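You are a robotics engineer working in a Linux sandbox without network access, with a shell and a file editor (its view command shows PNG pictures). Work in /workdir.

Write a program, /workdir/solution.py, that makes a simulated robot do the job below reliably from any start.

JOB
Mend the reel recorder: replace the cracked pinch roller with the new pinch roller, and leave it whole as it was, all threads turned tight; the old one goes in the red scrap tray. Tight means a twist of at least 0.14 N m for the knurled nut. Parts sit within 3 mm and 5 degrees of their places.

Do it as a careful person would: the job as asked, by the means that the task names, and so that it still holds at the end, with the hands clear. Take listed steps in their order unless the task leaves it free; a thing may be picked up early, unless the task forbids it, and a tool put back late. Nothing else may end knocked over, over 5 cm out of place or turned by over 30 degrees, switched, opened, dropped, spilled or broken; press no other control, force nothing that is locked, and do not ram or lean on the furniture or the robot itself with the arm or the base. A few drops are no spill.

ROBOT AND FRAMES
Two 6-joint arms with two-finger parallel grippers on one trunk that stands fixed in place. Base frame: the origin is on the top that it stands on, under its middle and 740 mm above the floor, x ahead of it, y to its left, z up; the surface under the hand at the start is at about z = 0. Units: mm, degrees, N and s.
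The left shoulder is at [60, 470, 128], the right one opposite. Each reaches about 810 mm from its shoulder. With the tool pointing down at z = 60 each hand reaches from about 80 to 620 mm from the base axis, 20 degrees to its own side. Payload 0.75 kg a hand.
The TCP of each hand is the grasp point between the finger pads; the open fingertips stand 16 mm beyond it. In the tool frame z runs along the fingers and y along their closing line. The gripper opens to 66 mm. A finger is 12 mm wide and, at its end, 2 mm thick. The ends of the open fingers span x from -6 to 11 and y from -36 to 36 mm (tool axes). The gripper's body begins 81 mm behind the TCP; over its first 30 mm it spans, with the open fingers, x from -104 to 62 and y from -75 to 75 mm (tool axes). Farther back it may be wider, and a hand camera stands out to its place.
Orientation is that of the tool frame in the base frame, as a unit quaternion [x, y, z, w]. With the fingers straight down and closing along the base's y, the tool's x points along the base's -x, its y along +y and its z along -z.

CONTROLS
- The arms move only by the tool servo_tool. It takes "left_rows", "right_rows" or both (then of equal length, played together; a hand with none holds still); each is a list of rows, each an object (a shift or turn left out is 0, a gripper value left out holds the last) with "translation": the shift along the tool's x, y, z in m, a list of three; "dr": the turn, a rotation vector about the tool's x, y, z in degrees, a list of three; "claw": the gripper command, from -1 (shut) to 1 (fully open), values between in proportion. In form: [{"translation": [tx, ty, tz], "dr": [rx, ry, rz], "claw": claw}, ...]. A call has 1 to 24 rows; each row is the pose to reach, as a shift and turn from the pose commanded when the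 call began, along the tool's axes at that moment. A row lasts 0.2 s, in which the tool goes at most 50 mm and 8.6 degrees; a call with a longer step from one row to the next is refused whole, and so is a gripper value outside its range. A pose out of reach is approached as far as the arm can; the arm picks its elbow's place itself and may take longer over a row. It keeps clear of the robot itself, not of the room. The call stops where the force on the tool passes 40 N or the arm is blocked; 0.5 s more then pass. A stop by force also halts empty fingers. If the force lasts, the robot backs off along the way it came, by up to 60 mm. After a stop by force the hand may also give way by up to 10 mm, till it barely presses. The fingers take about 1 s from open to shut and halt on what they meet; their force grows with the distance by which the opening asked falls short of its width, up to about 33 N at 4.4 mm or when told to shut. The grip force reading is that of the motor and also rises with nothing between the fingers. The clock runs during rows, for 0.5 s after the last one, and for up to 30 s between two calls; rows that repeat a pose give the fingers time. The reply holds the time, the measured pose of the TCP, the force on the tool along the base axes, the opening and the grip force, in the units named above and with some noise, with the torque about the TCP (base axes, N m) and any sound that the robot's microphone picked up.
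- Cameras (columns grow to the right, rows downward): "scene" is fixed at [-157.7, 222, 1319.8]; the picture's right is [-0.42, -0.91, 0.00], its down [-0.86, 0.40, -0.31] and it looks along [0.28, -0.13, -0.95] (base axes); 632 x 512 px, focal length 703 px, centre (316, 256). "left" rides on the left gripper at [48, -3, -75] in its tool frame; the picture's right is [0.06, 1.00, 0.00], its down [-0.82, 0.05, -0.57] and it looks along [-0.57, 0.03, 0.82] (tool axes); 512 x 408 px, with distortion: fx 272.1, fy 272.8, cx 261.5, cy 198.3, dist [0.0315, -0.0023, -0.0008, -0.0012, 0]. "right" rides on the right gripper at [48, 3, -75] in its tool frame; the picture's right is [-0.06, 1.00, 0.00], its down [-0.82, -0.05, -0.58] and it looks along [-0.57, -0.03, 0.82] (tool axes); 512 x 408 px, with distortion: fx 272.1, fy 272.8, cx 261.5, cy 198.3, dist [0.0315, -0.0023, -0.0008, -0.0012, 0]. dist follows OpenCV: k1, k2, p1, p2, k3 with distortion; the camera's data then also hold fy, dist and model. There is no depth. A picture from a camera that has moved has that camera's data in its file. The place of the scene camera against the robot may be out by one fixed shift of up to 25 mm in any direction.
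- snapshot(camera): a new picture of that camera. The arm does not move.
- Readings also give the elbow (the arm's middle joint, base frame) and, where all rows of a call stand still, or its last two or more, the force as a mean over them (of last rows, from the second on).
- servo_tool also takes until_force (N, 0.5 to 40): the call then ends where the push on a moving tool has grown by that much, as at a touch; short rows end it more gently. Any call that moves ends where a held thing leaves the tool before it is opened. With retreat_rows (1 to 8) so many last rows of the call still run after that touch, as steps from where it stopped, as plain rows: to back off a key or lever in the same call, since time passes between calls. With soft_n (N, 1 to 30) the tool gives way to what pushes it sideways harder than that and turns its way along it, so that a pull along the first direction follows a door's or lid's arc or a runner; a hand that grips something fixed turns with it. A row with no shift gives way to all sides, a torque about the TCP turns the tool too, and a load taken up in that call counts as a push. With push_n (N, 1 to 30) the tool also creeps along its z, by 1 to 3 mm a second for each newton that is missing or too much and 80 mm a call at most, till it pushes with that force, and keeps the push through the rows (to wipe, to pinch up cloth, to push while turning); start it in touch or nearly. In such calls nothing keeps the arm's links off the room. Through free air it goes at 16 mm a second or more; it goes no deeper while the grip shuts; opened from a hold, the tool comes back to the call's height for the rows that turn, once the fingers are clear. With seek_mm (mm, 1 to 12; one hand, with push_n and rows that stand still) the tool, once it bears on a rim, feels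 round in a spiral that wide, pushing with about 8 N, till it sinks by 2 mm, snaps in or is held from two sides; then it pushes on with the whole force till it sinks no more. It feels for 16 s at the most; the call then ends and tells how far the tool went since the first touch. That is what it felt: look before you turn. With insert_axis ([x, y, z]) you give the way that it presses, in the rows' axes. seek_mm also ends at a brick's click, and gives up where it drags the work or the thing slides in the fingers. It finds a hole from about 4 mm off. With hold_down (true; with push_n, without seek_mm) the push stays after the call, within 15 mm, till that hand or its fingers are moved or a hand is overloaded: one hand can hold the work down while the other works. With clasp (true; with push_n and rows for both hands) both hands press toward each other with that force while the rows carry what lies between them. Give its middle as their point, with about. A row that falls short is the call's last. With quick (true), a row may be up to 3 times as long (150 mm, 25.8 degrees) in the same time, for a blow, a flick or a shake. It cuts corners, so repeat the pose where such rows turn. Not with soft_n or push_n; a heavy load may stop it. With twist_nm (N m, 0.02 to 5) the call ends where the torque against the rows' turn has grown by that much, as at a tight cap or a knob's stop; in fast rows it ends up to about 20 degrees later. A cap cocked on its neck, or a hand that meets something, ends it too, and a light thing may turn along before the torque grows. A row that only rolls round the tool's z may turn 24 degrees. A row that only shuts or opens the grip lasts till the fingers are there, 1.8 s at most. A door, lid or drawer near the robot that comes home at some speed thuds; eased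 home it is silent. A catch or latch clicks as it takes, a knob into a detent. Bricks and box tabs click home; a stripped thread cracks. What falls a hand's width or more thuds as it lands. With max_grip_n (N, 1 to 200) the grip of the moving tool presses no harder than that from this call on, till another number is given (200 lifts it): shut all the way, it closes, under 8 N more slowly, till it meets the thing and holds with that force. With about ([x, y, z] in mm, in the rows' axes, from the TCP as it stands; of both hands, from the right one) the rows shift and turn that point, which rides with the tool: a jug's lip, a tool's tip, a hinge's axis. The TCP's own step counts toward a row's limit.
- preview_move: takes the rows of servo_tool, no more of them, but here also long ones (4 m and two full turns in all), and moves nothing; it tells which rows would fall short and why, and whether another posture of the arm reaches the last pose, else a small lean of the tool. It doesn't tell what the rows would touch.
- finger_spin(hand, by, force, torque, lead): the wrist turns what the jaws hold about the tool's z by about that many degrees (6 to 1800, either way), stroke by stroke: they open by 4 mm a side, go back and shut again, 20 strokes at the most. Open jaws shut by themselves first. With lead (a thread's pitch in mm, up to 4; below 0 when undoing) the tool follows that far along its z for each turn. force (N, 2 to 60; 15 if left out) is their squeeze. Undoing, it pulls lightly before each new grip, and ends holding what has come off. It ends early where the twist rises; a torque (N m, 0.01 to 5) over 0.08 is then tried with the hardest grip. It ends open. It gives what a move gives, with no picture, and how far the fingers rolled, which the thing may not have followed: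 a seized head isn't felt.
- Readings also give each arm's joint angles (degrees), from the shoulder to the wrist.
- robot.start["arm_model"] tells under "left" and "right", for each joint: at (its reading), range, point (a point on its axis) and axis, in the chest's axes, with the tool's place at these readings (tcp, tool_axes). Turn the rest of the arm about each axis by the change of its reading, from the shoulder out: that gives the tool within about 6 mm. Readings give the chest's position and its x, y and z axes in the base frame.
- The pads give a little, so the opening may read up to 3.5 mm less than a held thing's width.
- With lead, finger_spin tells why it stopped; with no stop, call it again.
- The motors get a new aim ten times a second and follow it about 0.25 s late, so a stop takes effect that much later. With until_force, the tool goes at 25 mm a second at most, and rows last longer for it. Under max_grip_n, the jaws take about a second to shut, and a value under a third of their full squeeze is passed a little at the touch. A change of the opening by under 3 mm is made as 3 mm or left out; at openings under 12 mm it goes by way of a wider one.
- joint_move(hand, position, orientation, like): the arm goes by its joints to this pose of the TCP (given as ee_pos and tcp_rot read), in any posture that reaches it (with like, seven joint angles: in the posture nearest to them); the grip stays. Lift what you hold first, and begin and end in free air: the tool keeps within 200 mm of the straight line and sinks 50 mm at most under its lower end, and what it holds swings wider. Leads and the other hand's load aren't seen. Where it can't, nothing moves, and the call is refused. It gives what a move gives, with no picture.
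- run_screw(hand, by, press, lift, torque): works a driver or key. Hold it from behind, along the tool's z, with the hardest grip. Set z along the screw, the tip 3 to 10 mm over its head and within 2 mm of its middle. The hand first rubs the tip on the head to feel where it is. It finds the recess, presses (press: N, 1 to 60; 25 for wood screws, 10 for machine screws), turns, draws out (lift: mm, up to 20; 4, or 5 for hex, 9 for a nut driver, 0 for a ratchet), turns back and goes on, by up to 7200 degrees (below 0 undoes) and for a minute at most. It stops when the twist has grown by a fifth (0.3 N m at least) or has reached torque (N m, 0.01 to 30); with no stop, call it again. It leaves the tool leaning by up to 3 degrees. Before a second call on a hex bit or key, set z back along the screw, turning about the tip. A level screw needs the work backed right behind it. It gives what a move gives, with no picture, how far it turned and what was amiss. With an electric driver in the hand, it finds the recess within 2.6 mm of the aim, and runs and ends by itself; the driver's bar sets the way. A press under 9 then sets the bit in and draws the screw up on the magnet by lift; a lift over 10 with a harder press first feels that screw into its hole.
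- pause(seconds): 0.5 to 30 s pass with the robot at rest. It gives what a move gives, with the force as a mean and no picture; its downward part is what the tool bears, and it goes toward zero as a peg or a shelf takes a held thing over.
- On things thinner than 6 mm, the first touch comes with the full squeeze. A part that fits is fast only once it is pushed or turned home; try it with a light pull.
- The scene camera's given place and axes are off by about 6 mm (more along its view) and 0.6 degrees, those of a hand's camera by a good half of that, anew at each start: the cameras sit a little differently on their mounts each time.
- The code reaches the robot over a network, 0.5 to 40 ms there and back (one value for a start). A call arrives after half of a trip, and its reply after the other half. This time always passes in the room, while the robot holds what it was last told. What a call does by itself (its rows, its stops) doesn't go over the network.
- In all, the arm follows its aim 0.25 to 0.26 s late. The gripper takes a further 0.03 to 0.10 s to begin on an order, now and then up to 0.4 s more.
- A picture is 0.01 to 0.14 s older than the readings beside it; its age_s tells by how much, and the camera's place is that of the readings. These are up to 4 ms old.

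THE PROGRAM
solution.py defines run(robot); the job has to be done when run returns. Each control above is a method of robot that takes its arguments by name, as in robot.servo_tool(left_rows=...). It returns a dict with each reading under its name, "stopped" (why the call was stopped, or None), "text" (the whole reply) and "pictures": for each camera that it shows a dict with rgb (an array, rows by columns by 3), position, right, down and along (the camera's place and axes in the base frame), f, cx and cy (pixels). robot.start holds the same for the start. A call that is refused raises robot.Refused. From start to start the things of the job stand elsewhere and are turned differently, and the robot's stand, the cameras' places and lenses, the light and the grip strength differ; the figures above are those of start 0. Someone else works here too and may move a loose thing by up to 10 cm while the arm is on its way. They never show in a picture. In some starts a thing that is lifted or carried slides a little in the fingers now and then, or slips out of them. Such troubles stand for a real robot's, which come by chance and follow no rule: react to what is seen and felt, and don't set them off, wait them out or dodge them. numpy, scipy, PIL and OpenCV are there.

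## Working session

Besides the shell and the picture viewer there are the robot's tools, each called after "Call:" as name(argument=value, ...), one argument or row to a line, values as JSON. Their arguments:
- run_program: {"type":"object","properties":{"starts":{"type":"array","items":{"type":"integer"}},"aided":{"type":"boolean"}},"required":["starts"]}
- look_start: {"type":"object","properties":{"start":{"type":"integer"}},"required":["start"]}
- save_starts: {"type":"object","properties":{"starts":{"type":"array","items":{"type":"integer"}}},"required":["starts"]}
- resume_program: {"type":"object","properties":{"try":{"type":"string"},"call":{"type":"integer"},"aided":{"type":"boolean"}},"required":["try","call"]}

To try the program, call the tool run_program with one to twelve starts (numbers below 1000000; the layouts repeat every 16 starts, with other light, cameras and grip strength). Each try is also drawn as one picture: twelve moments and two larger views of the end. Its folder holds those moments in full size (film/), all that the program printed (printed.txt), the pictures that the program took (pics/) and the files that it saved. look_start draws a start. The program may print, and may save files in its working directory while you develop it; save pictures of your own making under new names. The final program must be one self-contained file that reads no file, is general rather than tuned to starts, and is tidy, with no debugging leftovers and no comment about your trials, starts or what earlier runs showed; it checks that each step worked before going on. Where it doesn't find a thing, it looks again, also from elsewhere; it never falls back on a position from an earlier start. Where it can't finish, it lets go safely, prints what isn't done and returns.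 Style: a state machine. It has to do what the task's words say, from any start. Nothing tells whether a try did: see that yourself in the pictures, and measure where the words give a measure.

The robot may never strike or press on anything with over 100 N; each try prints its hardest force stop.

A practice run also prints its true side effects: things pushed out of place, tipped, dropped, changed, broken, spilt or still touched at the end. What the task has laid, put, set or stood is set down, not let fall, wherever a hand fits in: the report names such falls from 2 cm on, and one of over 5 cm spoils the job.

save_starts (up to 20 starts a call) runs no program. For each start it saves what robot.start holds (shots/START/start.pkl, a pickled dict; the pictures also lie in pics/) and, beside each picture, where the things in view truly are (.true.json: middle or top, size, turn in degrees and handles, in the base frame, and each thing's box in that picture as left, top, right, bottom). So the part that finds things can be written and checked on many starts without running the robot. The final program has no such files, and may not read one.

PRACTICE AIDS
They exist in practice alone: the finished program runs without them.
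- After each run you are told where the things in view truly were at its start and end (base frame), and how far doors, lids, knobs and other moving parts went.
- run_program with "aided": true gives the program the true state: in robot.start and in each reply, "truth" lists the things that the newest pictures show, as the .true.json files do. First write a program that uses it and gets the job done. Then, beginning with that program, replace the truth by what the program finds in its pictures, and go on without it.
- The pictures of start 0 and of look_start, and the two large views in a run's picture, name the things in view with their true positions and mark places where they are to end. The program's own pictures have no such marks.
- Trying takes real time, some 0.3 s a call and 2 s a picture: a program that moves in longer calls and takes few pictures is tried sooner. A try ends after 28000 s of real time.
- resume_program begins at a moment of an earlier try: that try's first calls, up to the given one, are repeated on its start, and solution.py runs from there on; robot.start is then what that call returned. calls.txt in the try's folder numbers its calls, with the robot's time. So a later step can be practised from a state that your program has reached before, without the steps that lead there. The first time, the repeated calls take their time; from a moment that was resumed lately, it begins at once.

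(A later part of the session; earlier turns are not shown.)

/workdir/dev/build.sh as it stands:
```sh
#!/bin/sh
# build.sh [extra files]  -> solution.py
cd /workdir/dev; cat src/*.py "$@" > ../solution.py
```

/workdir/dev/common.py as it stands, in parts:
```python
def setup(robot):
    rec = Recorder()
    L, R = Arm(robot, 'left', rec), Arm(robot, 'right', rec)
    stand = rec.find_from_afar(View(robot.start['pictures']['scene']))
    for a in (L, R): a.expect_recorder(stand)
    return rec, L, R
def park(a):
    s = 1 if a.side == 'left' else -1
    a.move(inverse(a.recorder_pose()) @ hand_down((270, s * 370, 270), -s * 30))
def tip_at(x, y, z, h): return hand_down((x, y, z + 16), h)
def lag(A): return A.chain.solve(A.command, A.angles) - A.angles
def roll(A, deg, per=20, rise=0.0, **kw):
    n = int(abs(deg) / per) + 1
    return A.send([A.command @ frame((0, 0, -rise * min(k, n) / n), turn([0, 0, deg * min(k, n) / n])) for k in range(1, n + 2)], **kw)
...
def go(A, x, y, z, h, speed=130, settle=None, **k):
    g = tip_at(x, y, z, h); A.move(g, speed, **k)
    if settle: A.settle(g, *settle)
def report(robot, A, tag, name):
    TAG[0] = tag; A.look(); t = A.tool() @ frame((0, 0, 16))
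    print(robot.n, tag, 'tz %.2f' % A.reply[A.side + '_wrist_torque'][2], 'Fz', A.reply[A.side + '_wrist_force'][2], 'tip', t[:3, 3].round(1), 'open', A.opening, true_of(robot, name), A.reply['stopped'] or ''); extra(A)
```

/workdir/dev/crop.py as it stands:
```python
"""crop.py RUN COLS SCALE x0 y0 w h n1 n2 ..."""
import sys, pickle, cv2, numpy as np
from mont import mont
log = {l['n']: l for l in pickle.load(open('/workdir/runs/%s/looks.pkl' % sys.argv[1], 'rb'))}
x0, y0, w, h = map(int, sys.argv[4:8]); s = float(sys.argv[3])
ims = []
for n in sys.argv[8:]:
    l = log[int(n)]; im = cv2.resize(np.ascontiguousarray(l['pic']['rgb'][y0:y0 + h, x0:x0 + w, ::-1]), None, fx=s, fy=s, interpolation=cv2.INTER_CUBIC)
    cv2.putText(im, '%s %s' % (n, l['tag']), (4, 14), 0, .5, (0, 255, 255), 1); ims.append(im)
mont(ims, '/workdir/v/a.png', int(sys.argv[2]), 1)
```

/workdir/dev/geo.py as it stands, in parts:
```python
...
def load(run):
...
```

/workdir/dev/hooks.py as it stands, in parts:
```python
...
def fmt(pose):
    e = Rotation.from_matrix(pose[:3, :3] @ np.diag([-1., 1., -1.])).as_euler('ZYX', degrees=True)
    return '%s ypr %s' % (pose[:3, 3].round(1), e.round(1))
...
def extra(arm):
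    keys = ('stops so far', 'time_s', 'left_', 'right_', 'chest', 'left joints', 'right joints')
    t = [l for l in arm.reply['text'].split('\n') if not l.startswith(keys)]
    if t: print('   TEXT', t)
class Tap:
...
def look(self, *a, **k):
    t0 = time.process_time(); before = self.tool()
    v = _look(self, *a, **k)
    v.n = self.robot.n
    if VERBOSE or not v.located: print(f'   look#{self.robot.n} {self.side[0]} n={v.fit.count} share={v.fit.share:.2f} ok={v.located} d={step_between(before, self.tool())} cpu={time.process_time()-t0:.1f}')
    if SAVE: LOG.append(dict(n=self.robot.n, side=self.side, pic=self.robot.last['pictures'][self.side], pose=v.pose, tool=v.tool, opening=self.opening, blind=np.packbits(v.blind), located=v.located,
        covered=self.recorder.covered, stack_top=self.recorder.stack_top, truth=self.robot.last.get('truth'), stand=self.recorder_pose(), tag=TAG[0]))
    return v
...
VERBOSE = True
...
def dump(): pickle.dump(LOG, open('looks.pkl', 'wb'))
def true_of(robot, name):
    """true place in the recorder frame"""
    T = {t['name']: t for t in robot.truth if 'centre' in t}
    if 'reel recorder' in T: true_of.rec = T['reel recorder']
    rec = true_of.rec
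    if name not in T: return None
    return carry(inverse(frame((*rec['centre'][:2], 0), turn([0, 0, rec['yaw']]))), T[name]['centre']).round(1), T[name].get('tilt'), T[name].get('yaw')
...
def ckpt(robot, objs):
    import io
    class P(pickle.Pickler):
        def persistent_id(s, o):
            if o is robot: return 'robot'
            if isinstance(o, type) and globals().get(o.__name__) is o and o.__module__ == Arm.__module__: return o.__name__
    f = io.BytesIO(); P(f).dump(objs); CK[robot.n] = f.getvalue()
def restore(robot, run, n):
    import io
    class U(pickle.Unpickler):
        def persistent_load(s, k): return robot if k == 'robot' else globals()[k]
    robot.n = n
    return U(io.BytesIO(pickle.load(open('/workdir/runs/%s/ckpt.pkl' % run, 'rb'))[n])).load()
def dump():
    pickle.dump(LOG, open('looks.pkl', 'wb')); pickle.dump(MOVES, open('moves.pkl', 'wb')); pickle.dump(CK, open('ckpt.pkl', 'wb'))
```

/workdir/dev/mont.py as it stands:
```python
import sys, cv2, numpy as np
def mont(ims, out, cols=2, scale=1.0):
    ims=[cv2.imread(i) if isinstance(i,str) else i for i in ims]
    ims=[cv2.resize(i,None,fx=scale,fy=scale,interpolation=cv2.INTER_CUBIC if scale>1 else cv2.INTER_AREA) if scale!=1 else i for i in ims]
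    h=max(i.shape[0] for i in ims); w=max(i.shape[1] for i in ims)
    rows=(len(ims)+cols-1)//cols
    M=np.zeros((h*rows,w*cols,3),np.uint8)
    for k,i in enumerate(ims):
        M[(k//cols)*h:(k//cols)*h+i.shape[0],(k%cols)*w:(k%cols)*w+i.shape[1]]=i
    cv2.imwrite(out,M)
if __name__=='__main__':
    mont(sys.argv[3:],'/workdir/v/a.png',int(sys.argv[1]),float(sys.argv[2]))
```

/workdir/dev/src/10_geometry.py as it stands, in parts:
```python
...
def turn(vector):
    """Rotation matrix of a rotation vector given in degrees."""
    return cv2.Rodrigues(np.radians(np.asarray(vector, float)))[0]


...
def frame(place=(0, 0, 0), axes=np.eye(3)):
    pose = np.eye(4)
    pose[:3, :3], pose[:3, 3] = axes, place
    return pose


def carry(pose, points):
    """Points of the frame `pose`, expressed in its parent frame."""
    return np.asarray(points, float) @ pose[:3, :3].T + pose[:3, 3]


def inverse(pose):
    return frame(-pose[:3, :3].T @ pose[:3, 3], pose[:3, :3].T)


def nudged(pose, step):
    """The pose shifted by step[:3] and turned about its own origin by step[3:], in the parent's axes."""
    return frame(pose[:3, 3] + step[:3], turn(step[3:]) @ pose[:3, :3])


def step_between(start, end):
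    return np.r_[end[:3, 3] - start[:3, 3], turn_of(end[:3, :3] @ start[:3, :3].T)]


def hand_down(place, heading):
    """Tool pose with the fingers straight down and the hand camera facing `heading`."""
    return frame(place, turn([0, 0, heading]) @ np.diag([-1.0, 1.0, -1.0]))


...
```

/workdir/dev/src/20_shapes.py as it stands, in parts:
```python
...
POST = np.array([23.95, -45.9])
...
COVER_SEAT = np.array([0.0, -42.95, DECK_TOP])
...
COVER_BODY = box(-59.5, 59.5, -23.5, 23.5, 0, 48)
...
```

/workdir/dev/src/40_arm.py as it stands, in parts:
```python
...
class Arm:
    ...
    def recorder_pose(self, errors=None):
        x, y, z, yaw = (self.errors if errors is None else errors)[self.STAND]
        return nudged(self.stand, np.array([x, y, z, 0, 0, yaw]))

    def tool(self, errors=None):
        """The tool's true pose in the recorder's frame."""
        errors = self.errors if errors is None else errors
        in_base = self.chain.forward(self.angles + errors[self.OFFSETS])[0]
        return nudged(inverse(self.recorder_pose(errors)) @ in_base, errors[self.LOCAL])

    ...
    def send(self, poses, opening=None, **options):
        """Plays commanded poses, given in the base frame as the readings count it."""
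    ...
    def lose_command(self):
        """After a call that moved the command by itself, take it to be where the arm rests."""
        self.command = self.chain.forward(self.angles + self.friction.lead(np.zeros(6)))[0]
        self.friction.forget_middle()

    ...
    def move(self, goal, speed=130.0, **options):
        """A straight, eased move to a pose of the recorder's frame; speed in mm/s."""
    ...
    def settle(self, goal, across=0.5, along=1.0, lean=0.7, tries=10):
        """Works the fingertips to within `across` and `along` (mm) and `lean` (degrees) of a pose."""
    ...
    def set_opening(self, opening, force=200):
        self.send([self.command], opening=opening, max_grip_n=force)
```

```bash
cd /workdir/runs/014_start0; head -18 printed.txt | cut -c1-200; cd ../../dev
python - <<'EOF'
import pickle, numpy as np
np.set_printoptions(suppress=True, linewidth=220, formatter={'float': lambda x: '%5.2f' % x})
M = pickle.load(open('../runs/014_start0/moves.pkl','rb'))
print(len(M))
for m in M[:75]:
    if m['side']=='right':
        last = m['path'][-1]-(m['path'][-2] if len(m['path'])>1 else m['before'])
        print(m['n'], 'q', m['after'][1:3].round(0), 'mv', (m['after']-m['before'])[:5].clip(-9.99,9.99), 'lag', (m['cmd']-m['after'])[:5], 'miss', (m['path'][-1]-m['after'])[:5])
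EOF
```

```text
[40.9]  r tip [213.6 110.1  38.5] ypr [179.7  -0.6   0.2] open 44.1 32.5 F [-0.6, -1.2, 26.7] 
95 pull11 tz -0.02 Fz -21.8 tip [ 24.7 -45.4 105.1] open 22.0 (array([ 23.8, -46.4, 107. ]), 0, -106.0) 
103 pull12 tz -0.01 Fz -5.6 tip [ 27.1 -45.8 106.6] open 22.0 (array([ 25.9, -47.2, 112. ]), 2, 74.0) 
105 nut up tz 0.10 Fz -6.6 tip [ 24.1 -46.1 122. ] open 22.0 (array([ 24. , -47.4, 127. ]), 1, 74.0) 
   look#110 r n=14 share=1.00 ok=False d=[ 0.73 -0.68  0.23 -0.02 -0.03  0.39] cpu=0.1
110 nut down tz -0.03 Fz 4.8 tip [185.3  44.1  14.9] open 22.0 (array([186.3,  42. ,  21. ]), 1, 14.0) 
114 washer tz 0.03 Fz -3.2 tip [ 23.9 -44.6 131.1] open 45.0 (array([ 23.8, -46.4,  91. ]), 0, -97.0) 
   look#127 r n=0 share=0.00 ok=False d=[ 0.83 -0.58  0.17  0.03 -0.09  0.15] cpu=0.1
127 washer down tz 0.01 Fz 6.6 tip [250.5  45.   15.2] open 19.2 (array([251.8,  42. ,  17. ]), 1, 9.0) 
131 old tz 0.03 Fz -4.7 tip [ 23.4 -43.9 132.8] open 45.2 (array([ 23.8, -46.4,  81. ]), 0, -97.0) 
   look#146 r n=0 share=0.00 ok=False d=[ 0.85 -0.51  0.11  0.01 -0.08  0.13] cpu=0.1
146 old down tz -0.02 Fz 5.2 tip [219.9 -41.6  20. ] open 23.2 (array([221.1, -44.4,  25. ]), 1, -98.0) 
   look#149 r n=26 share=1.00 ok=False d=[ 0.09 -0.05  0.01  0.   -0.01  0.01] cpu=0.1
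149 old lies tz -0.01 Fz -6.3 tip [220.  -42.8 136.5] open 40.1 (array([221.1, -44.4,  23. ]), 0, -98.0) 
160 new tz 0.03 Fz 3.1 tip [-189.5  -57.3  137.6] open 65.9 (array([-192. ,  -52.8,   19. ]), 0, -98.0) 
179 new over tz 0.01 Fz -1.4 tip [ 23.9 -45.8 112.2] open 23.2 (array([ 23.8, -46.4, 116. ]), 0, -8.0) 
181 new in tz -0.06 Fz 9.7 tip [ 23.9 -44.2  74.3] open 23.2 (array([ 23.8, -46.4,  81. ]), 2, -9.0) 
184 new on tz -0.03 Fz -5.3 tip [ 23.9 -46.7 130.2] open 40.1 (array([ 23.8, -46.4,  81. ]), 0, -9.0) 
148
2 q [20.00 60.00] mv [ 9.99  0.98  9.99 -0.04 -9.99] lag [-0.05  0.84  0.02  0.52 -0.07] miss [-0.25 -0.26 -0.48  0.02  0.33]
4 q [16.00 71.00] mv [ 7.22 -3.55  9.99  1.35 -9.99] lag [-0.15 -1.46  0.21  0.63 -0.18] miss [-0.16 -0.15  0.17  0.13 -0.08]
6 q [23.00 65.00] mv [ 1.06  6.33 -5.94  0.41 -1.03] lag [ 0.03  0.68 -0.49  0.50  0.14] miss [ 0.10 -0.16  0.32 -0.12  0.28]
8 q [18.00 74.00] mv [-2.24 -4.44  8.93 -0.95 -4.02] lag [-0.34 -1.55  0.10  0.47 -0.05] miss [ 0.05 -0.08 -0.05  0.92 -0.02]
10 q [27.00 67.00] mv [ 0.50  9.06 -7.64  0.54 -1.45] lag [-0.09  0.79 -0.93  0.92  0.12] miss [-0.06  0.05 -0.39  0.30  0.15]
12 q [29.00 72.00] mv [-0.12  1.32  5.28  0.31 -6.81] lag [-0.33  0.66  0.27  0.76 -0.04] miss [ 0.04 -0.10  0.17  0.01 -0.05]
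13 q [29.00 72.00] mv [-0.00 -0.01  0.02  0.10  0.49] lag [-0.21 -0.38 -0.30  0.75  0.37] miss [ 0.00  0.01 -0.02 -0.00 -0.35]
14 q [29.00 72.00] mv [-0.01  0.01 -0.08 -0.00  0.07] lag [-0.20 -0.41 -0.20  0.56 -0.46] miss [ 0.01 -0.01  0.08  0.00 -0.44]
15 q [29.00 72.00] mv [-0.01  0.04 -0.10 -0.00  0.06] lag [-0.20 -0.43 -0.18  0.56 -0.43] miss [ 0.01 -0.04  0.10  0.00 -0.41]
16 q [29.00 72.00] mv [ 0.00  0.01 -0.07 -0.00  0.06] lag [-0.21 -0.40 -0.21  0.56 -0.37] miss [-0.00 -0.01  0.07  0.00 -0.35]
17 q [29.00 72.00] mv [-0.01  0.02 -0.07  0.00  0.05] lag [-0.20 -0.41 -0.21  0.56 -0.33] miss [ 0.01 -0.02  0.07 -0.00 -0.31]
18 q [29.00 72.00] mv [-0.01 -0.10  0.14  0.02 -0.20] lag [-0.20 -0.29 -0.42  0.78 -0.05] miss [ 0.01  0.10 -0.14  0.03 -0.03]
19 q [29.00 72.00] mv [-0.00  0.05 -0.16 -0.00  0.11] lag [-0.21 -0.45 -0.12  0.56 -0.33] miss [ 0.00 -0.05  0.16  0.00 -0.30]
21 q [28.00 69.00] mv [-0.06 -0.29 -2.60  0.02  3.31] lag [-0.14 -2.01 -0.39  0.31 -0.06] miss [ 0.07 -0.49  0.34 -0.06 -0.50]
22 q [27.00 59.00] mv [ 0.12 -0.76 -9.99 -0.28  9.99] lag [-0.10  0.44 -0.87  0.59  0.59] miss [-0.05 -0.24 -0.29  0.22  0.41]
23 q [-6.00 104.00] mv [-9.99 -9.99  9.99  1.12 -9.99] lag [-0.44 -1.07  0.08 -0.12 -0.01] miss [-0.06  0.69 -0.09 -0.90  0.02]
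24 q [ 3.00 119.00] mv [-0.36  9.15  9.99 -0.26 -9.99] lag [-0.10  0.85  0.42 -0.25 -0.34] miss [ 0.30  0.09  0.29 -0.63 -0.32]
25 q [ 4.00 120.00] mv [ 0.08  0.75  0.92 -0.01 -2.02] lag [ 0.20  1.83  0.84 -0.53 -1.36] miss [ 0.22  1.03  0.60 -0.63 -1.22]
27 q [-2.00 114.00] mv [ 0.06 -6.86 -6.78 -0.20  9.99] lag [ 0.09 -0.98 -0.71 -0.24  0.43] miss [ 0.11  0.37 -0.13 -0.34  0.29]
28 q [ 1.00 97.00] mv [ 9.99  2.99 -9.99 -0.47  9.99] lag [ 0.02  0.85 -0.46  0.12  0.30] miss [ 0.04 -0.36  0.18  0.15  0.03]
29 q [17.00 79.00] mv [ 9.99  9.99 -9.99 -0.06  1.92] lag [-0.08  0.55 -0.29  0.54 -0.00] miss [-0.08 -0.53  0.28  0.19 -0.29]
31 q [22.00 72.00] mv [ 1.84  4.99 -7.83 -0.35  2.57] lag [-0.03  0.60 -0.32  0.56  0.06] miss [ 0.00 -0.30  0.15  0.54 -0.13]
33 q [23.00 76.00] mv [-1.71  0.68  4.65  0.35 -5.50] lag [-0.40  0.57  0.59  0.70 -0.52] miss [-0.11 -0.23  0.08  0.26  0.04]
36 q [23.00 78.00] mv [-0.01  0.46  0.88  0.04 -1.23] lag [ 0.09  0.46  0.30  0.36 -0.01] miss [ 0.13 -0.27 -0.25 -0.03  0.53]
37 q [23.00 80.00] mv [ 0.07  0.20  2.06 -0.02 -2.48] lag [ 0.02  0.79  0.10  0.22  0.11] miss [ 0.06  0.15 -0.35 -0.01  0.45]
42 q [23.00 79.00] mv [-0.04 -0.05 -0.80 -0.14  0.75] lag [-0.13 -0.31 -0.37  0.53  0.11] miss [ 0.06  0.05  0.13  0.14 -0.17]
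43 q [24.00 79.00] mv [ 0.01  0.04  0.34  0.12 -0.39] lag [ 0.07 -0.40  0.22  0.28 -0.09] miss [ 0.11 -0.04 -0.13 -0.12  0.12]
48 q [23.00 79.00] mv [-0.20 -0.04 -0.40 -0.06 -0.02] lag [-0.23 -0.32 -0.26  0.46 -0.19] miss [ 0.11  0.04  0.19  0.06 -0.03]
49 q [23.00 79.00] mv [ 0.03  0.10  0.09 -0.09  0.06] lag [ 0.08 -0.46  0.49  0.48 -0.32] miss [ 0.11 -0.10  0.17  0.09 -0.15]
50 q [23.00 79.00] mv [ 0.01 -0.00 -0.01  0.05  0.35] lag [ 0.11 -0.36 -0.02  0.35 -0.32] miss [ 0.14  0.00  0.01 -0.05 -0.35]
51 q [23.00 79.00] mv [ 0.02 -0.06  0.03 -0.02 -0.09] lag [-0.19 -0.31 -0.06  0.86 -0.37] miss [-0.02  0.06 -0.03  0.29 -0.21]
52 q [23.00 79.00] mv [-0.04 -0.06  0.06  0.10 -0.13] lag [-0.13 -0.30 -0.08  0.70 -0.27] miss [ 0.04  0.06 -0.06  0.14 -0.11]
85 q [23.00 79.00] mv [-0.16 -0.05  0.29  0.01 -0.24] lag [-0.18 -0.32  0.26  0.39 -0.09] miss [ 0.12  0.05 -0.07 -0.01  0.08]
90 q [23.00 79.00] mv [ 0.07  0.14 -0.54 -0.02  0.29] lag [ 0.11 -0.50 -0.31  0.41  0.03] miss [ 0.12 -0.14  0.08  0.02 -0.20]
91 q [23.00 78.00] mv [ 0.09 -0.08 -0.11  0.08 -0.06] lag [ 0.02 -0.29 -0.39  0.31  0.24] miss [ 0.03  0.08 -0.03 -0.08  0.10]
99 q [23.00 79.00] mv [ 0.05  0.02  0.70 -0.06 -0.25] lag [ 0.03 -0.38  0.15  0.45 -0.01] miss [ 0.04 -0.02 -0.16  0.06  0.15]
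104 q [23.00 75.00] mv [ 0.01 -0.36 -2.46  0.14  2.21] lag [-0.39 -1.97 -0.04  0.76 -0.23] miss [-0.13 -0.56  0.34  0.19 -0.39]
106 q [22.00 74.00] mv [-0.26 -0.97 -0.94  0.11  1.20] lag [-0.12 -1.58 -0.50  0.36  0.17] miss [ 0.13  0.14 -0.25  0.13  0.17]
107 q [-6.00 110.00] mv [-9.99 -9.99  9.99  0.53 -8.97] lag [-0.13 -0.79  0.25  0.12 -0.21] miss [ 0.09  0.88 -0.00 -0.44 -0.08]
108 q [ 5.00 122.00] mv [ 0.05  9.99  9.99 -0.27 -9.99] lag [ 0.06  1.04 -0.00 -0.00  0.16] miss [ 0.04  0.28 -0.26 -0.17  0.32]
109 q [ 6.00 123.00] mv [-0.00  1.19  0.27  0.01 -1.20] lag [ 0.06  0.96  0.21 -0.08 -0.10] miss [ 0.04  0.08  0.05 -0.18 -0.05]
112 q [-5.00 110.00] mv [ 0.03 -9.99 -9.99 -0.24  9.99] lag [-0.11 -0.94 -0.27  0.04  0.03] miss [-0.03  0.37  0.09 -0.06 -0.06]
113 q [22.00 75.00] mv [ 9.99  9.99 -9.99 -0.20  8.49] lag [ 0.02  1.02 -1.13  0.57  0.75] miss [-0.01  0.07 -0.81  0.20  0.69]
115 q [23.00 78.00] mv [ 0.12  1.09  3.54  0.08 -4.28] lag [-0.01  0.75  0.26  0.45 -0.21] miss [-0.03 -0.23  0.17  0.08 -0.23]
116 q [24.00 80.00] mv [ 0.00  0.73  2.06  0.02 -2.78] lag [-0.22  0.67  0.34  0.43 -0.32] miss [-0.03 -0.23  0.19  0.06 -0.25]
117 q [24.00 80.00] mv [ 0.01  0.02 -0.31 -0.27  0.49] lag [-0.10 -0.21 -0.43  0.49 -0.05] miss [-0.02 -0.02  0.14  0.27 -0.31]
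118 q [24.00 80.00] mv [ 0.10 -0.02  0.33  0.03 -0.54] lag [ 0.03 -0.18  0.02  0.20  0.06] miss [ 0.00  0.02 -0.22 -0.03  0.27]
119 q [24.00 80.00] mv [ 0.00 -0.02 -0.53 -0.00  0.54] lag [-0.09 -0.18 -0.21  0.23 -0.15] miss [-0.01  0.02  0.33  0.00 -0.31]
120 q [24.00 81.00] mv [ 0.01  0.03  0.56 -0.01 -0.48] lag [-0.10 -0.22 -0.01  0.23  0.00] miss [-0.01 -0.03 -0.21  0.01  0.14]
121 q [24.00 80.00] mv [-0.02 -0.08 -0.22  0.01  0.19] lag [-0.07 -0.12 -0.46  0.21  0.06] miss [ 0.01  0.08 -0.02 -0.01  0.00]
123 q [22.00 76.00] mv [-0.04 -1.42 -3.67  0.23  5.02] lag [-0.31 -1.51 -0.85  0.57  0.48] miss [-0.12 -0.30 -0.41  0.21  0.42]
124 q [-16.00 121.00] mv [-9.99 -9.99  9.99  0.48 -7.17] lag [-0.33 -0.69  0.37  0.08  0.15] miss [-0.14  0.66  0.31 -0.37 -0.05]
125 q [-5.00 134.00] mv [-0.41  9.99  9.99 -0.20 -9.99] lag [ 0.03  0.87  0.40 -0.14 -0.31] miss [ 0.27 -0.00  0.21 -0.19 -0.28]
126 q [-4.00 135.00] mv [ 0.05  1.17  0.60  0.05 -1.77] lag [ 0.26  0.95  0.56 -0.27 -0.60] miss [ 0.21  0.08  0.30 -0.24 -0.45]
129 q [-16.00 121.00] mv [ 0.20 -9.99 -9.99 -0.33  9.99] lag [-0.10 -0.36 -0.72  0.15  0.46] miss [-0.14  0.74 -0.25  0.18  0.36]
130 q [22.00 74.00] mv [ 9.99  9.99 -9.99  0.02  9.77] lag [ 0.04  0.87 -0.78  0.54  0.32] miss [ 0.06 -0.13 -0.20  0.22  0.07]
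132 q [23.00 79.00] mv [ 0.03  1.00  4.23  0.12 -5.10] lag [ 0.12  0.58  0.47  0.40 -0.32] miss [ 0.12 -0.37  0.16  0.08 -0.06]
133 q [24.00 82.00] mv [ 0.02  1.19  3.75 -0.07 -5.07] lag [ 0.11  0.64  0.28  0.46 -0.16] miss [ 0.11 -0.18 -0.09  0.14  0.13]
134 q [24.00 82.00] mv [ 0.15 -0.01 -0.61 -0.25  0.58] lag [ 0.03 -0.05 -0.42  0.43  0.17] miss [ 0.03  0.01  0.23  0.25 -0.11]
135 q [24.00 82.00] mv [ 0.04 -0.03  0.32 -0.14 -0.19] lag [ 0.09 -0.02  0.29  0.31 -0.19] miss [ 0.09  0.03 -0.08  0.14  0.06]
136 q [24.00 82.00] mv [ 0.02  0.08 -0.11 -0.02  0.14] lag [-0.10 -0.13 -0.00  0.68 -0.14] miss [-0.02 -0.08  0.11  0.36 -0.14]
137 q [24.00 82.00] mv [ 0.00 -0.01 -0.01 -0.00  0.02] lag [-0.08 -0.05 -0.10  0.64 -0.01] miss [-0.00  0.01  0.01  0.33 -0.02]
138 q [24.00 82.00] mv [ 0.09  0.02 -0.06 -0.00  0.03] lag [-0.17 -0.08 -0.05  0.65 -0.02] miss [-0.09 -0.02  0.06  0.33 -0.03]
140 q [23.00 76.00] mv [-0.00 -1.25 -6.40 -0.02  8.34] lag [-0.29 -1.80 -0.28  0.49  0.06] miss [-0.12 -0.93  0.28  0.18 -0.19]
141 q [-16.00 121.00] mv [-3.07 -9.99  9.99  0.11 -8.26] lag [-0.34 -0.48 -0.01  0.38  0.57] miss [-0.18  0.84 -0.39  0.07  0.39]
142 q [-5.00 133.00] mv [-0.34  9.99  9.99  0.16 -9.99] lag [-0.08  0.87  0.17  0.23  0.09] miss [ 0.16  0.11 -0.06 -0.09  0.35]
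143 q [-5.00 133.00] mv [ 0.08 -0.03  0.03 -0.16 -0.03] lag [-0.17 -0.06 -0.18  0.58  0.54] miss [-0.08  0.03 -0.03  0.30  0.32]
144 q [-5.00 133.00] mv [ 0.02  0.03 -0.04 -0.03  0.12] lag [-0.11 -0.12 -0.11  0.49  0.37] miss [-0.02 -0.03  0.04  0.21  0.16]
145 q [-4.00 134.00] mv [-0.17  1.24  0.63  0.21 -1.85] lag [ 0.23  1.08  0.36  0.16 -0.26] miss [ 0.23  0.28  0.15 -0.11 -0.14]
148 q [-15.00 120.00] mv [ 0.42 -9.99 -9.99 -0.22  9.99] lag [-0.39 -0.63 -0.49  0.55  0.22] miss [-0.39  0.32 -0.01  0.31  0.03]
150 q [-23.00 105.00] mv [-9.99 -8.26 -9.99  1.02  9.99] lag [ 0.55  0.93 -0.56 -0.75 -0.04] miss [ 0.77 -0.01 -0.07 -0.76 -0.24]
```

```bash
cd /workdir/dev
cat > e12.py <<'EOF'
def run(robot):
    global VERBOSE; VERBOSE = False
    robot = Tap(robot)
    try:
        rec, L, R = restore(robot, '014_start0', 248); A = R; name = 'knurled nut'
        rep = lambda tag, A=R: report(robot, A, tag, name)
        def trim(goal):
            miss = step_between(A.tool(), goal)[:3]
            return nudged(A.command, np.r_[A.recorder_pose()[:3, :3] @ miss, 0, 0, 0])
        go(A, *POST, 102.5, 240, 20, free=False); rep('nut in')
        for k in range(16):
            roll(A, 180, rise=-0.5, twist_nm=0.12); rep('turn%d' % k)
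            if A.reply['stopped']: break
            A.set_opening(36); roll(A, -180)
            for i in range(3):
                g = tip_at(*POST, 102.5 - k / 2, 240)
                if np.abs(step_between(A.tool(), g)[:3]).max() < .8: break
                A.send([trim(g)] * 2)
            A.set_opening(0)
        A.lose_command()
        A.command = A.reading
        ckpt(robot, (rec, L, R)); print('ckpt', robot.n)
        for k in range(30):
            roll(A, 3); A.look(); print(k, 'j6 %.1f lag %.2f tz %.2f' % (A.angles[5], lag(A)[5], A.reply['right_wrist_torque'][2]), A.opening, true_of(robot, name)); extra(A)
    finally: dump()
EOF
./build.sh hooks.py common.py e12.py
```

```text
(no output)
```

Call:
resume_program(
  try="014_start0",
  call=248,
  aided=true,
)

```text
start 0: the program ran to its end; ended at 507 s after 143 calls; force stops 0; side effects: tr nut is still touched; picture: runs/015_start0/film.png
truly, at the start (base frame, mm): reel recorder middle [207.0, 6.0, 58.0], turned -98.0 degrees; new pinch roller middle [177.0, 202.0, 19.0], turned -98.0 degrees; head cover middle [165.0, 12.0, 90.0], turned -98.0 degrees; red scrap tray top [135.0, -206.0, 16.0], turned -98.0 degrees; recorder leaflet middle [553.0, 101.0, 133.0], turned -90.0 degrees; recorder project board middle [225.0, 4.0, 6.0], turned -98.0 degrees; red scrap tray middle [135.0, -206.0, 22.0], turned -98.0 degrees
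truly, at the end (base frame, mm): reel recorder middle [206.0, 2.0, 58.0], turned -97.0 degrees; new pinch roller middle [157.0, -16.0, 81.0], turned -8.0 degrees; dust washer middle [157.0, -16.0, 91.0], turned -76.0 degrees; knurled nut middle [157.0, -16.0, 101.0], turned 74.0 degrees; head cover middle [288.0, -222.0, 36.0], turned -98.0 degrees; cracked pinch roller middle [136.0, -210.0, 23.0], turned -98.0 degrees; red scrap tray top [135.0, -207.0, 16.0], turned -98.0 degrees; recorder project board middle [225.0, 3.0, 6.0], turned -98.0 degrees; red scrap tray middle [135.0, -207.0, 22.0], turned -98.0 degrees; orange t-shirt middle [420.0, 544.0, 39.0], its own corners (two of the hem, then the upper outer ends) [[415.0, 463.0, 6.0], [397.0, 539.0, 5.0], [518.0, 560.0, 5.0], [347.0, 483.0, 7.0]], the middle of its top edge [473.0, 636.0, 6.0], 17% lying open; wash tub middle [430.0, 535.0, 43.0], turned -90.0 degrees; recorder leaflet middle [553.0, 101.0, 133.0], turned -90.0 degrees
topped in row 11 (right hand): the torque grew by the amount asked; the commanded pose is now the measured one']
ckpt 331
0 j6 114.6 lag 2.38 tz 0.29 22.0 (array([ 23.8, -46.4, 101. ]), 0, 77.0)
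1 j6 117.6 lag 2.45 tz 0.28 22.0 (array([ 23.8, -46.4, 101. ]), 0, 75.0)
2 j6 120.2 lag 2.82 tz 0.42 22.2 (array([ 23.8, -46.4, 101. ]), 0, 73.0)
3 j6 122.7 lag 3.30 tz 0.46 22.2 (array([ 23.8, -46.4, 101. ]), 0, 73.0)
4 j6 125.9 lag 3.06 tz 0.46 22.6 (array([ 23.8, -46.4, 101. ]), 0, 73.0)
5 j6 128.8 lag 3.22 tz 0.47 23.0 (array([ 23.8, -46.4, 101. ]), 0, 73.0)
6 j6 132.1 lag 2.89 tz 0.43 23.2 (array([ 23.8, -46.4, 101. ]), 0, 73.0)
7 j6 135.3 lag 2.72 tz 0.41 23.2 (array([ 23.8, -46.4, 101. ]), 0, 73.0)
8 j6 139.1 lag 1.92 tz 0.19 23.0 (array([ 23.8, -46.4, 101. ]), 0, 73.0)
9 j6 141.6 lag 2.42 tz 0.34 23.0 (array([ 23.8, -46.4, 101. ]), 0, 73.0)
10 j6 145.2 lag 1.83 tz 0.18 22.2 (array([ 22.8, -46.6, 101. ]), 0, 73.0)
11 j6 147.8 lag 2.19 tz 0.28 21.9 (array([ 22.8, -46.6, 101. ]), 0, 73.0)
12 j6 150.8 lag 2.24 tz 0.34 21.5 (array([ 23.8, -46.4, 101. ]), 0, 73.0)
13 j6 153.6 lag 2.45 tz 0.41 21.3 (array([ 23.8, -46.4, 101. ]), 0, 73.0)
14 j6 156.2 lag 2.78 tz 0.45 21.3 (array([ 23.8, -46.4, 101. ]), 0, 73.0)
15 j6 159.3 lag 2.73 tz 0.44 21.7 (array([ 23.8, -46.4, 101. ]), 0, 73.0)
16 j6 162.1 lag 2.91 tz 0.45 21.7 (array([ 23.8, -46.4, 101. ]), 0, 73.0)
17 j6 165.4 lag 2.64 tz 0.42 21.3 (array([ 23.7, -45.4, 101. ]), 0, 74.0)
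18 j6 166.9 lag 4.15 tz 0.74 21.3 (array([ 23.7, -45.4, 101. ]), 0, 73.0)
19 j6 171.8 lag 2.22 tz 0.22 20.1 (array([ 23.8, -46.4, 101. ]), 0, 74.0)
20 j6 173.7 lag 3.28 tz 0.29 19.6 (array([ 24.8, -46.3, 101. ]), 0, 74.0)
21 j6 174.0 lag 6.02 tz 0.23 19.6 (array([ 24.8, -46.3, 101. ]), 0, 74.0)
   TEXT ['right hand out of reach, approached as far as the arm can: row 1 (row 1: joint 6 at its end (1 is at the shoulder); short by 1.0 mm and 3.0 degrees)']
22 j6 174.2 lag 8.81 tz 0.16 19.4 (array([ 24.8, -46.3, 101. ]), 0, 74.0)
23 j6 174.3 lag 11.70 tz 0.18 19.2 (array([ 23.8, -46.4, 101. ]), 0, 74.0)
24 j6 174.6 lag 14.45 tz 0.17 19.0 (array([ 23.8, -46.4, 101. ]), 0, 74.0)
25 j6 174.5 lag 17.49 tz 0.17 18.8 (array([ 23.8, -46.4, 101. ]), 0, 74.0)
26 j6 174.7 lag 20.33 tz 0.22 18.8 (array([ 23.8, -46.4, 101. ]), 0, 74.0)
27 j6 174.5 lag 23.52 tz 0.18 18.6 (array([ 23.8, -46.4, 101. ]), 0, 74.0)
28 j6 174.7 lag 26.38 tz 0.18 18.6 (array([ 23.8, -46.4, 101. ]), 0, 74.0)
29 j6 174.7 lag 29.34 tz 0.19 18.6 (array([ 23.8, -46.4, 101. ]), 0, 74.0)
```

```bash
cd /workdir/runs/015_start0; head -17 printed.txt | cut -c1-220; cd ../../dev; python - <<'EOF'
import pickle
log=pickle.load(open('../runs/015_start0/looks.pkl','rb'))
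print([l['n'] for l in log])
for l in log[::2]:
    T={t['name']:t for t in l['truth'] if 'centre' in t}
    r=T.get('reel recorder'); print(l['n'], r and (r['centre'], r['yaw']), l['stand'][:2,3].round(1), end=' | ')
print(T['knurled nut'])
print([t for t in log[-1]['truth'] if 'centre' not in t])
EOF
python crop.py 015_start0 4 3 195 90 140 140 333 345 357 363 367 369 373 391
```

```text
250 nut in tz 0.11 Fz 16.4 tip [ 24.3 -45.6 103.8] open 22.0 (array([ 23.8, -46.4, 107. ]), 0, 75.0) 
252 turn0 tz 0.11 Fz 10.9 tip [ 23.8 -46.  103.9] open 22.0 (array([ 23.8, -46.4, 107. ]), 0, -105.0) 
259 turn1 tz 0.11 Fz 7.0 tip [ 24.  -45.3 102.9] open 22.0 (array([ 23.8, -46.4, 106. ]), 0, 75.0) 
267 turn2 tz 0.04 Fz 3.0 tip [ 23.6 -45.8  99.9] open 22.0 (array([ 23.8, -46.4, 106. ]), 0, -105.0) 
275 turn3 tz 0.06 Fz 0.1 tip [ 23.5 -46.2 103.8] open 22.0 (array([ 23.8, -46.4, 105. ]), 0, 75.0) 
283 turn4 tz 0.08 Fz 2.6 tip [ 23.1 -46.8  98. ] open 22.0 (array([ 23.8, -46.4, 105. ]), 0, -105.0) 
291 turn5 tz 0.06 Fz -0.2 tip [ 23.7 -45.7 102.3] open 22.0 (array([ 23.8, -46.4, 104. ]), 0, 75.0) 
299 turn6 tz 0.07 Fz 1.6 tip [ 23.9 -45.5  98. ] open 22.0 (array([ 23.8, -46.4, 104. ]), 0, -105.0) 
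307 turn7 tz 0.02 Fz -1.2 tip [ 22.8 -47.2  99.6] open 22.0 (array([ 23.8, -46.4, 103. ]), 0, 75.0) 
315 turn8 tz 0.08 Fz 3.9 tip [ 23.8 -45.4  99.4] open 22.0 (array([ 23.8, -46.4, 103. ]), 0, -105.0) 
321 turn9 tz 0.08 Fz 0.5 tip [ 23.9 -45.4  98. ] open 22.0 (array([ 23.8, -46.4, 102. ]), 0, 75.0) 
326 turn10 tz 0.06 Fz 4.0 tip [ 23.6 -45.8  97.4] open 22.0 (array([ 23.8, -46.4, 102. ]), 0, -105.0) 
331 turn11 tz -0.26 Fz 4.0 tip [ 23.6 -45.8  97.1] open 22.0 (array([ 23.8, -46.4, 101. ]), 0, 78.0) stopped in row 11 (right hand): the torque grew by the amount asked; the commanded pose is now the measured one
   TEXT ['stopped in row 11 (right hand): the torque grew by the amount asked; the commanded pose is now the measured one']
ckpt 331
0 j6 114.6 lag 2.38 tz 0.29 22.0 (array([ 23.8, -46.4, 101. ]), 0, 77.0)
1 j6 117.6 lag 2.45 tz 0.28 22.0 (array([ 23.8, -46.4, 101. ]), 0, 75.0)
[250, 252, 259, 267, 275, 283, 291, 299, 307, 315, 321, 326, 331, 333, 335, 337, 339, 341, 343, 345, 347, 349, 351, 353, 355, 357, 359, 361, 363, 365, 367, 369, 371, 373, 375, 377, 379, 381, 383, 385, 387, 389, 391]
250 ([207.0, 5.0, 58.0], -97.0) [203.4   3.7] | 259 ([207.0, 5.0, 58.0], -97.0) [203.3   3.7] | 275 ([207.0, 5.0, 58.0], -97.0) [203.3   3.7] | 291 ([207.0, 5.0, 58.0], -97.0) [203.3   3.7] | 307 ([207.0, 5.0, 58.0], -97.0) [203.3   3.7] | 321 ([207.0, 5.0, 58.0], -97.0) [203.3   3.7] | 331 ([207.0, 5.0, 58.0], -97.0) [203.3   3.6] | 335 ([207.0, 5.0, 58.0], -97.0) [203.3   3.6] | 339 ([207.0, 5.0, 58.0], -97.0) [203.3   3.6] | 343 ([207.0, 5.0, 58.0], -97.0) [203.3   3.6] | 347 ([207.0, 5.0, 58.0], -97.0) [203.3   3.6] | 351 ([207.0, 5.0, 58.0], -97.0) [203.3   3.6] | 355 ([207.0, 4.0, 58.0], -97.0) [203.3   3.6] | 359 ([207.0, 4.0, 58.0], -97.0) [203.2   3.6] | 363 ([207.0, 4.0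, 58.0], -97.0) [203.3   3.6] | 367 ([206.0, 4.0, 58.0], -97.0) [203.2   3.7] | 371 ([206.0, 3.0, 58.0], -97.0) [203.1   3.7] | 375 ([206.0, 3.0, 58.0], -97.0) [203.1   3.7] | 379 ([206.0, 2.0, 58.0], -97.0) [203.1   3.8] | 383 ([206.0, 2.0, 58.0], -97.0) [203.1   3.8] | 387 ([206.0, 2.0, 58.0], -97.0) [203.1   3.9] | 391 ([206.0, 2.0, 58.0], -97.0) [203.2   3.8] | {'name': 'knurled nut', 'centre': [157.0, -16.0, 101.0], 'size': [25.0, 25.0, 11.0], 'yaw': 74.0, 'tilt': 0, 'foot_top_z': [96.0, 107.0]}
[{'name': 'red scrap tray', 'top': [135.0, -207.0, 16.0], 'size': [92.0, 72.0], 'yaw': -98.0}]
```

View /workdir/v/a.png

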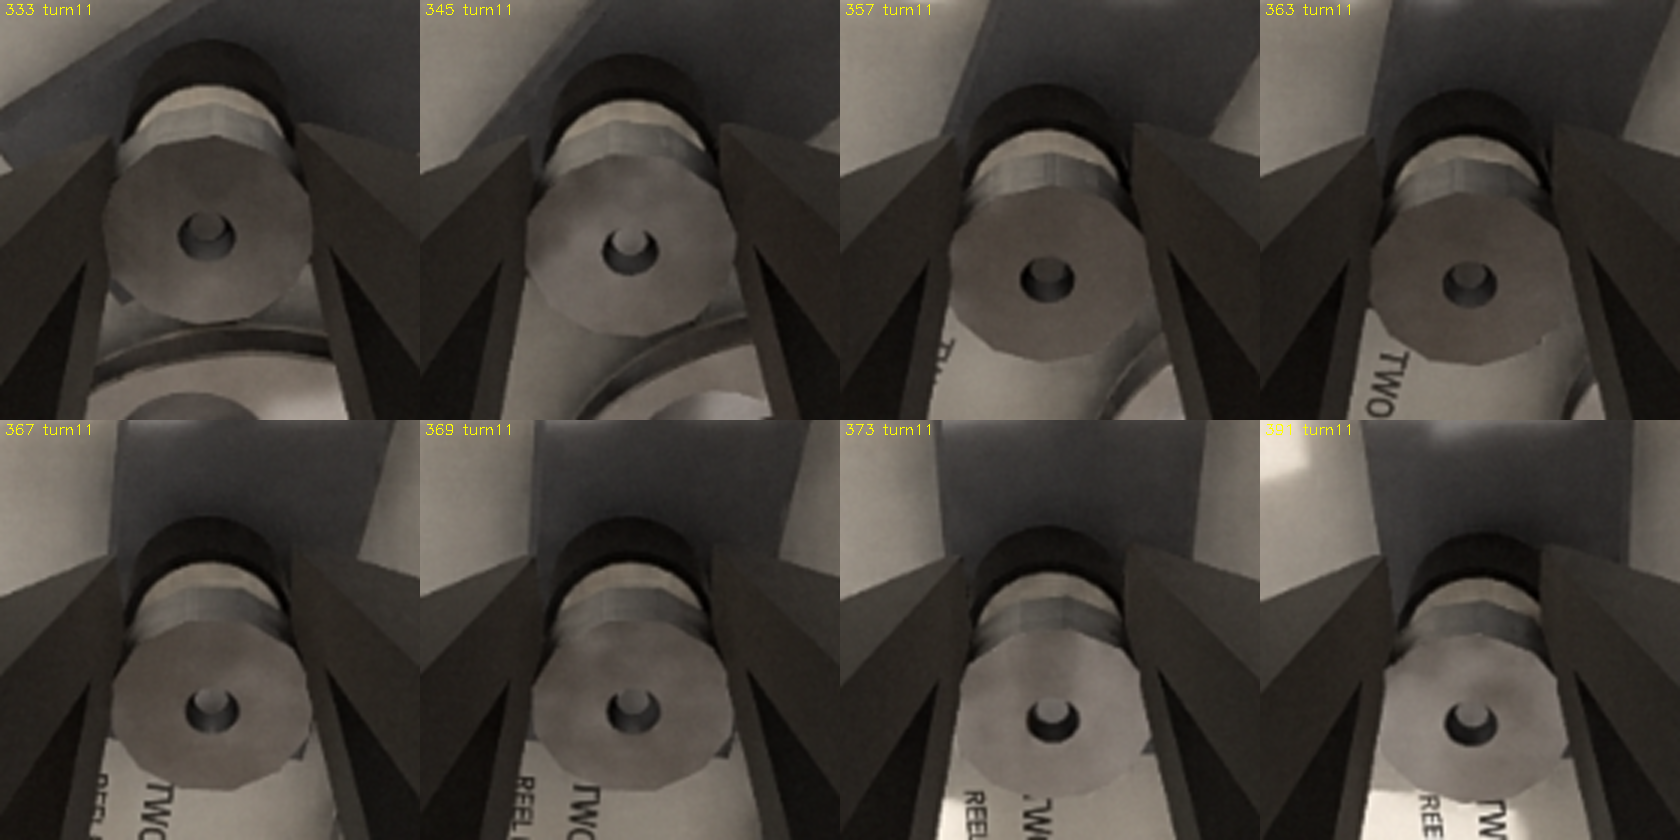

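```bash
cd /workdir/dev
cat > e13.py <<'EOF'
def run(robot):
    global VERBOSE; VERBOSE = False
    robot = Tap(robot)
    try:
        rec, L, R = setup(robot)
        park(L); A = R
        rep = lambda tag: report(robot, A, tag, 'head cover')
        for (x, y, z, h) in [(60, -10, 250, 180), (50, -50, 210, 135), (20, -60, 190, 90), (40, -43, 180, 180)]:
            A.move(hand_down((x, y, z), h)); A.look()
        go(A, 0, -43, 130, 180); A.look(); go(A, 0, -43, 95, 180, 50, (.4, 1, .6)); A.set_opening(0); rep('grip')
        held = inverse(A.tool()) @ frame(COVER_SEAT); A.load = [carry(held, COVER_BODY)]
        rec.covered = False
        for dx, dy, yaw in [(0, 0, 0), (1, 0, 0), (2, 0, 0), (3, 0, 0), (0, 1, 0), (0, 2, 0), (0, -2, 0), (0, -3, 0), (0, 0, 2), (0, 0, 0)]:
            g = lambda z: frame(COVER_SEAT + [dx, dy, z], turn([0, 0, yaw])) @ inverse(held)
            A.move(g(14), 30); A.look(); A.move(g(9), 30); A.settle(g(9), .4, 1, .5); A.move(g(-1), 20, free=False); rep(str((dx, dy, yaw))); print('     cover', fmt(A.tool() @ held @ np.diag([-1., 1, -1, 1])))
        A.set_opening(66); A.load = []; rec.covered = True; go(A, 0, -43, 140, 180); rep('end')
    finally: dump()
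EOF
./build.sh hooks.py common.py e13.py
```

```text
(no output)
```

Call:
run_program(
  starts=[0],
  aided=true,
)

```text
start 0: the program ran to its end; ended at 141 s after 138 calls; force stops 0; side effects: none; picture: runs/016_start0/film.png
truly, at the start (base frame, mm): reel recorder middle [207.0, 6.0, 58.0], turned -98.0 degrees; new pinch roller middle [177.0, 202.0, 19.0], turned -98.0 degrees; head cover middle [165.0, 12.0, 90.0], turned -98.0 degrees; red scrap tray top [135.0, -206.0, 16.0], turned -98.0 degrees; recorder leaflet middle [553.0, 101.0, 133.0], turned -90.0 degrees; recorder project board middle [225.0, 4.0, 6.0], turned -98.0 degrees; red scrap tray middle [135.0, -206.0, 22.0], turned -98.0 degrees
truly, at the end (base frame, mm): reel recorder middle [207.0, 6.0, 58.0], turned -98.0 degrees; new pinch roller middle [178.0, 202.0, 19.0], turned -98.0 degrees; head cover middle [165.0, 12.0, 91.0], turned -98.0 degrees; red scrap tray top [135.0, -206.0, 16.0], turned -98.0 degrees; recorder project board middle [225.0, 4.0, 6.0], turned -98.0 degrees; red scrap tray middle [135.0, -206.0, 22.0], turned -98.0 degrees; orange t-shirt middle [420.0, 544.0, 39.0], its own corners (two of the hem, then the upper outer ends) [[415.0, 463.0, 6.0], [397.0, 539.0, 5.0], [518.0, 560.0, 5.0], [347.0, 483.0, 7.0]], the middle of its top edge [473.0, 636.0, 6.0], 17% lying open; wash tub middle [430.0, 535.0, 43.0], turned -90.0 degrees; recorder leaflet middle [553.0, 101.0, 133.0], turned -90.0 degrees
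16 grip tz -0.01 Fz 4.8 tip [  0.3 -43.   95. ] open 44.1 (array([ -0.1, -42.4,  90. ]), 0, -98.0) 
22 (0, 0, 0) tz 0.07 Fz 14.6 tip [ -0.1 -43.   96. ] open 44.1 (array([ -0.1, -42.4,  91. ]), 0, -98.0) 
     cover [ -0.5 -43.   67. ] ypr [-0.1  0.2  0. ]
34 (1, 0, 0) tz 0.02 Fz 5.3 tip [  0.9 -43.   96.1] open 44.1 (array([  0.9, -42.3,  91. ]), 0, -98.0) 
     cover [  0.5 -43.   67.1] ypr [-0.   0.3 -0.1]
44 (2, 0, 0) tz 0.01 Fz 9.4 tip [  0.8 -42.8  96. ] open 44.1 (array([ -0.1, -42.4,  91. ]), 0, -98.0) 
     cover [  0.4 -42.7  67. ] ypr [-0.   0.3  0.1]
59 (3, 0, 0) tz 0.05 Fz 4.8 tip [  1.3 -42.8  97. ] open 44.1 (array([  0.9, -42.3,  92. ]), 1, -98.0) 
     cover [  0.7 -42.9  67.9] ypr [ 0.   0.7 -0.1]
68 (0, 1, 0) tz -0.02 Fz 14.0 tip [  0.1 -42.6  96. ] open 44.1 (array([ -0.1, -42.4,  91. ]), 0, -98.0) 
     cover [ -0.2 -42.7  66.9] ypr [-0.1 -0.  -0. ]
83 (0, 2, 0) tz 0.10 Fz 19.1 tip [ -0.4 -40.7 101.7] open 44.1 (array([ -0.4, -40.4,  96. ]), 0, -98.0) 
     cover [ -0.9 -40.7  72.7] ypr [ 0.1  0.3 -0. ]
98 (0, -2, 0) tz -0.04 Fz 15.0 tip [ -0.9 -45.1 101.9] open 44.1 (array([ -0.8, -44.5,  97. ]), 0, -98.0) 
     cover [ -1.4 -45.2  72.8] ypr [ 0.1  0.5 -0.2]
113 (0, -3, 0) tz 0.01 Fz 19.9 tip [ -0.6 -45.4 101.7] open 44.1 (array([ -0.8, -44.5,  96. ]), 0, -98.0) 
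     cover [ -1.2 -45.4  72.7] ypr [0.1 0.5 0.1]
126 (0, 0, 2) tz -0.09 Fz 18.1 tip [ -0.5 -41.9 100.9] open 44.1 (array([ -0.2, -41.4,  96. ]), 1, -96.0) 
     cover [ -1.  -42.   71.9] ypr [ 1.8  0.4 -0.1]
135 (0, 0, 0) tz 0.02 Fz 9.0 tip [ -1.3 -42.9  97.4] open 44.1 (array([ -1.1, -42.6,  92. ]), 2, -98.0) 
     cover [ -1.8 -42.9  68.4] ypr [-0.   0.4 -0. ]
138 end tz 0.00 Fz -6.3 tip [ -0.5 -43.3 139. ] open 65.9 (array([ -0.1, -42.4,  91. ]), 0, -98.0)
```

```bash
cd /workdir/dev
cat > e14.py <<'EOF'
def run(robot):
    global VERBOSE; VERBOSE = False
    robot = Tap(robot)
    try:
        rec, L, R = setup(robot)
        park(L); A = R
        rep = lambda tag: report(robot, A, tag, 'head cover')
        for (x, y, z, h) in [(60, -10, 250, 180), (50, -50, 210, 135), (20, -60, 190, 90), (40, -43, 180, 180)]:
            A.move(hand_down((x, y, z), h)); A.look()
        go(A, 0, -43, 130, 180); A.look(); go(A, 0, -43, 95, 180, 50, (.4, 1, .6)); A.set_opening(0); rep('grip')
        held = inverse(A.tool()) @ frame(COVER_SEAT); A.load = [carry(held, COVER_BODY)]
        rec.covered = False
        g = lambda z: frame(COVER_SEAT + [0, 0, z]) @ inverse(held)
        for k in range(12):
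            A.send([A.command @ frame((0, 0, -3))] * 3); rep('pull %d' % k)
            if A.tool()[2, 3] > 120: break
        A.move(g(9), 30); A.settle(g(9), .4, 1, .5); A.move(g(-1), 20, free=False); rep('down')
        for k in range(10):
            A.send([A.command @ frame((0, 0, 4))] * 3); rep('push %d' % k)
            if A.reply['stopped']: break
        A.move(g(0), 20, free=False)
        A.set_opening(66); A.load = []; rec.covered = True; go(A, 0, -43, 140, 180); rep('end')
    finally: dump()
EOF
./build.sh hooks.py common.py e14.py
```

```text
(no output)
```

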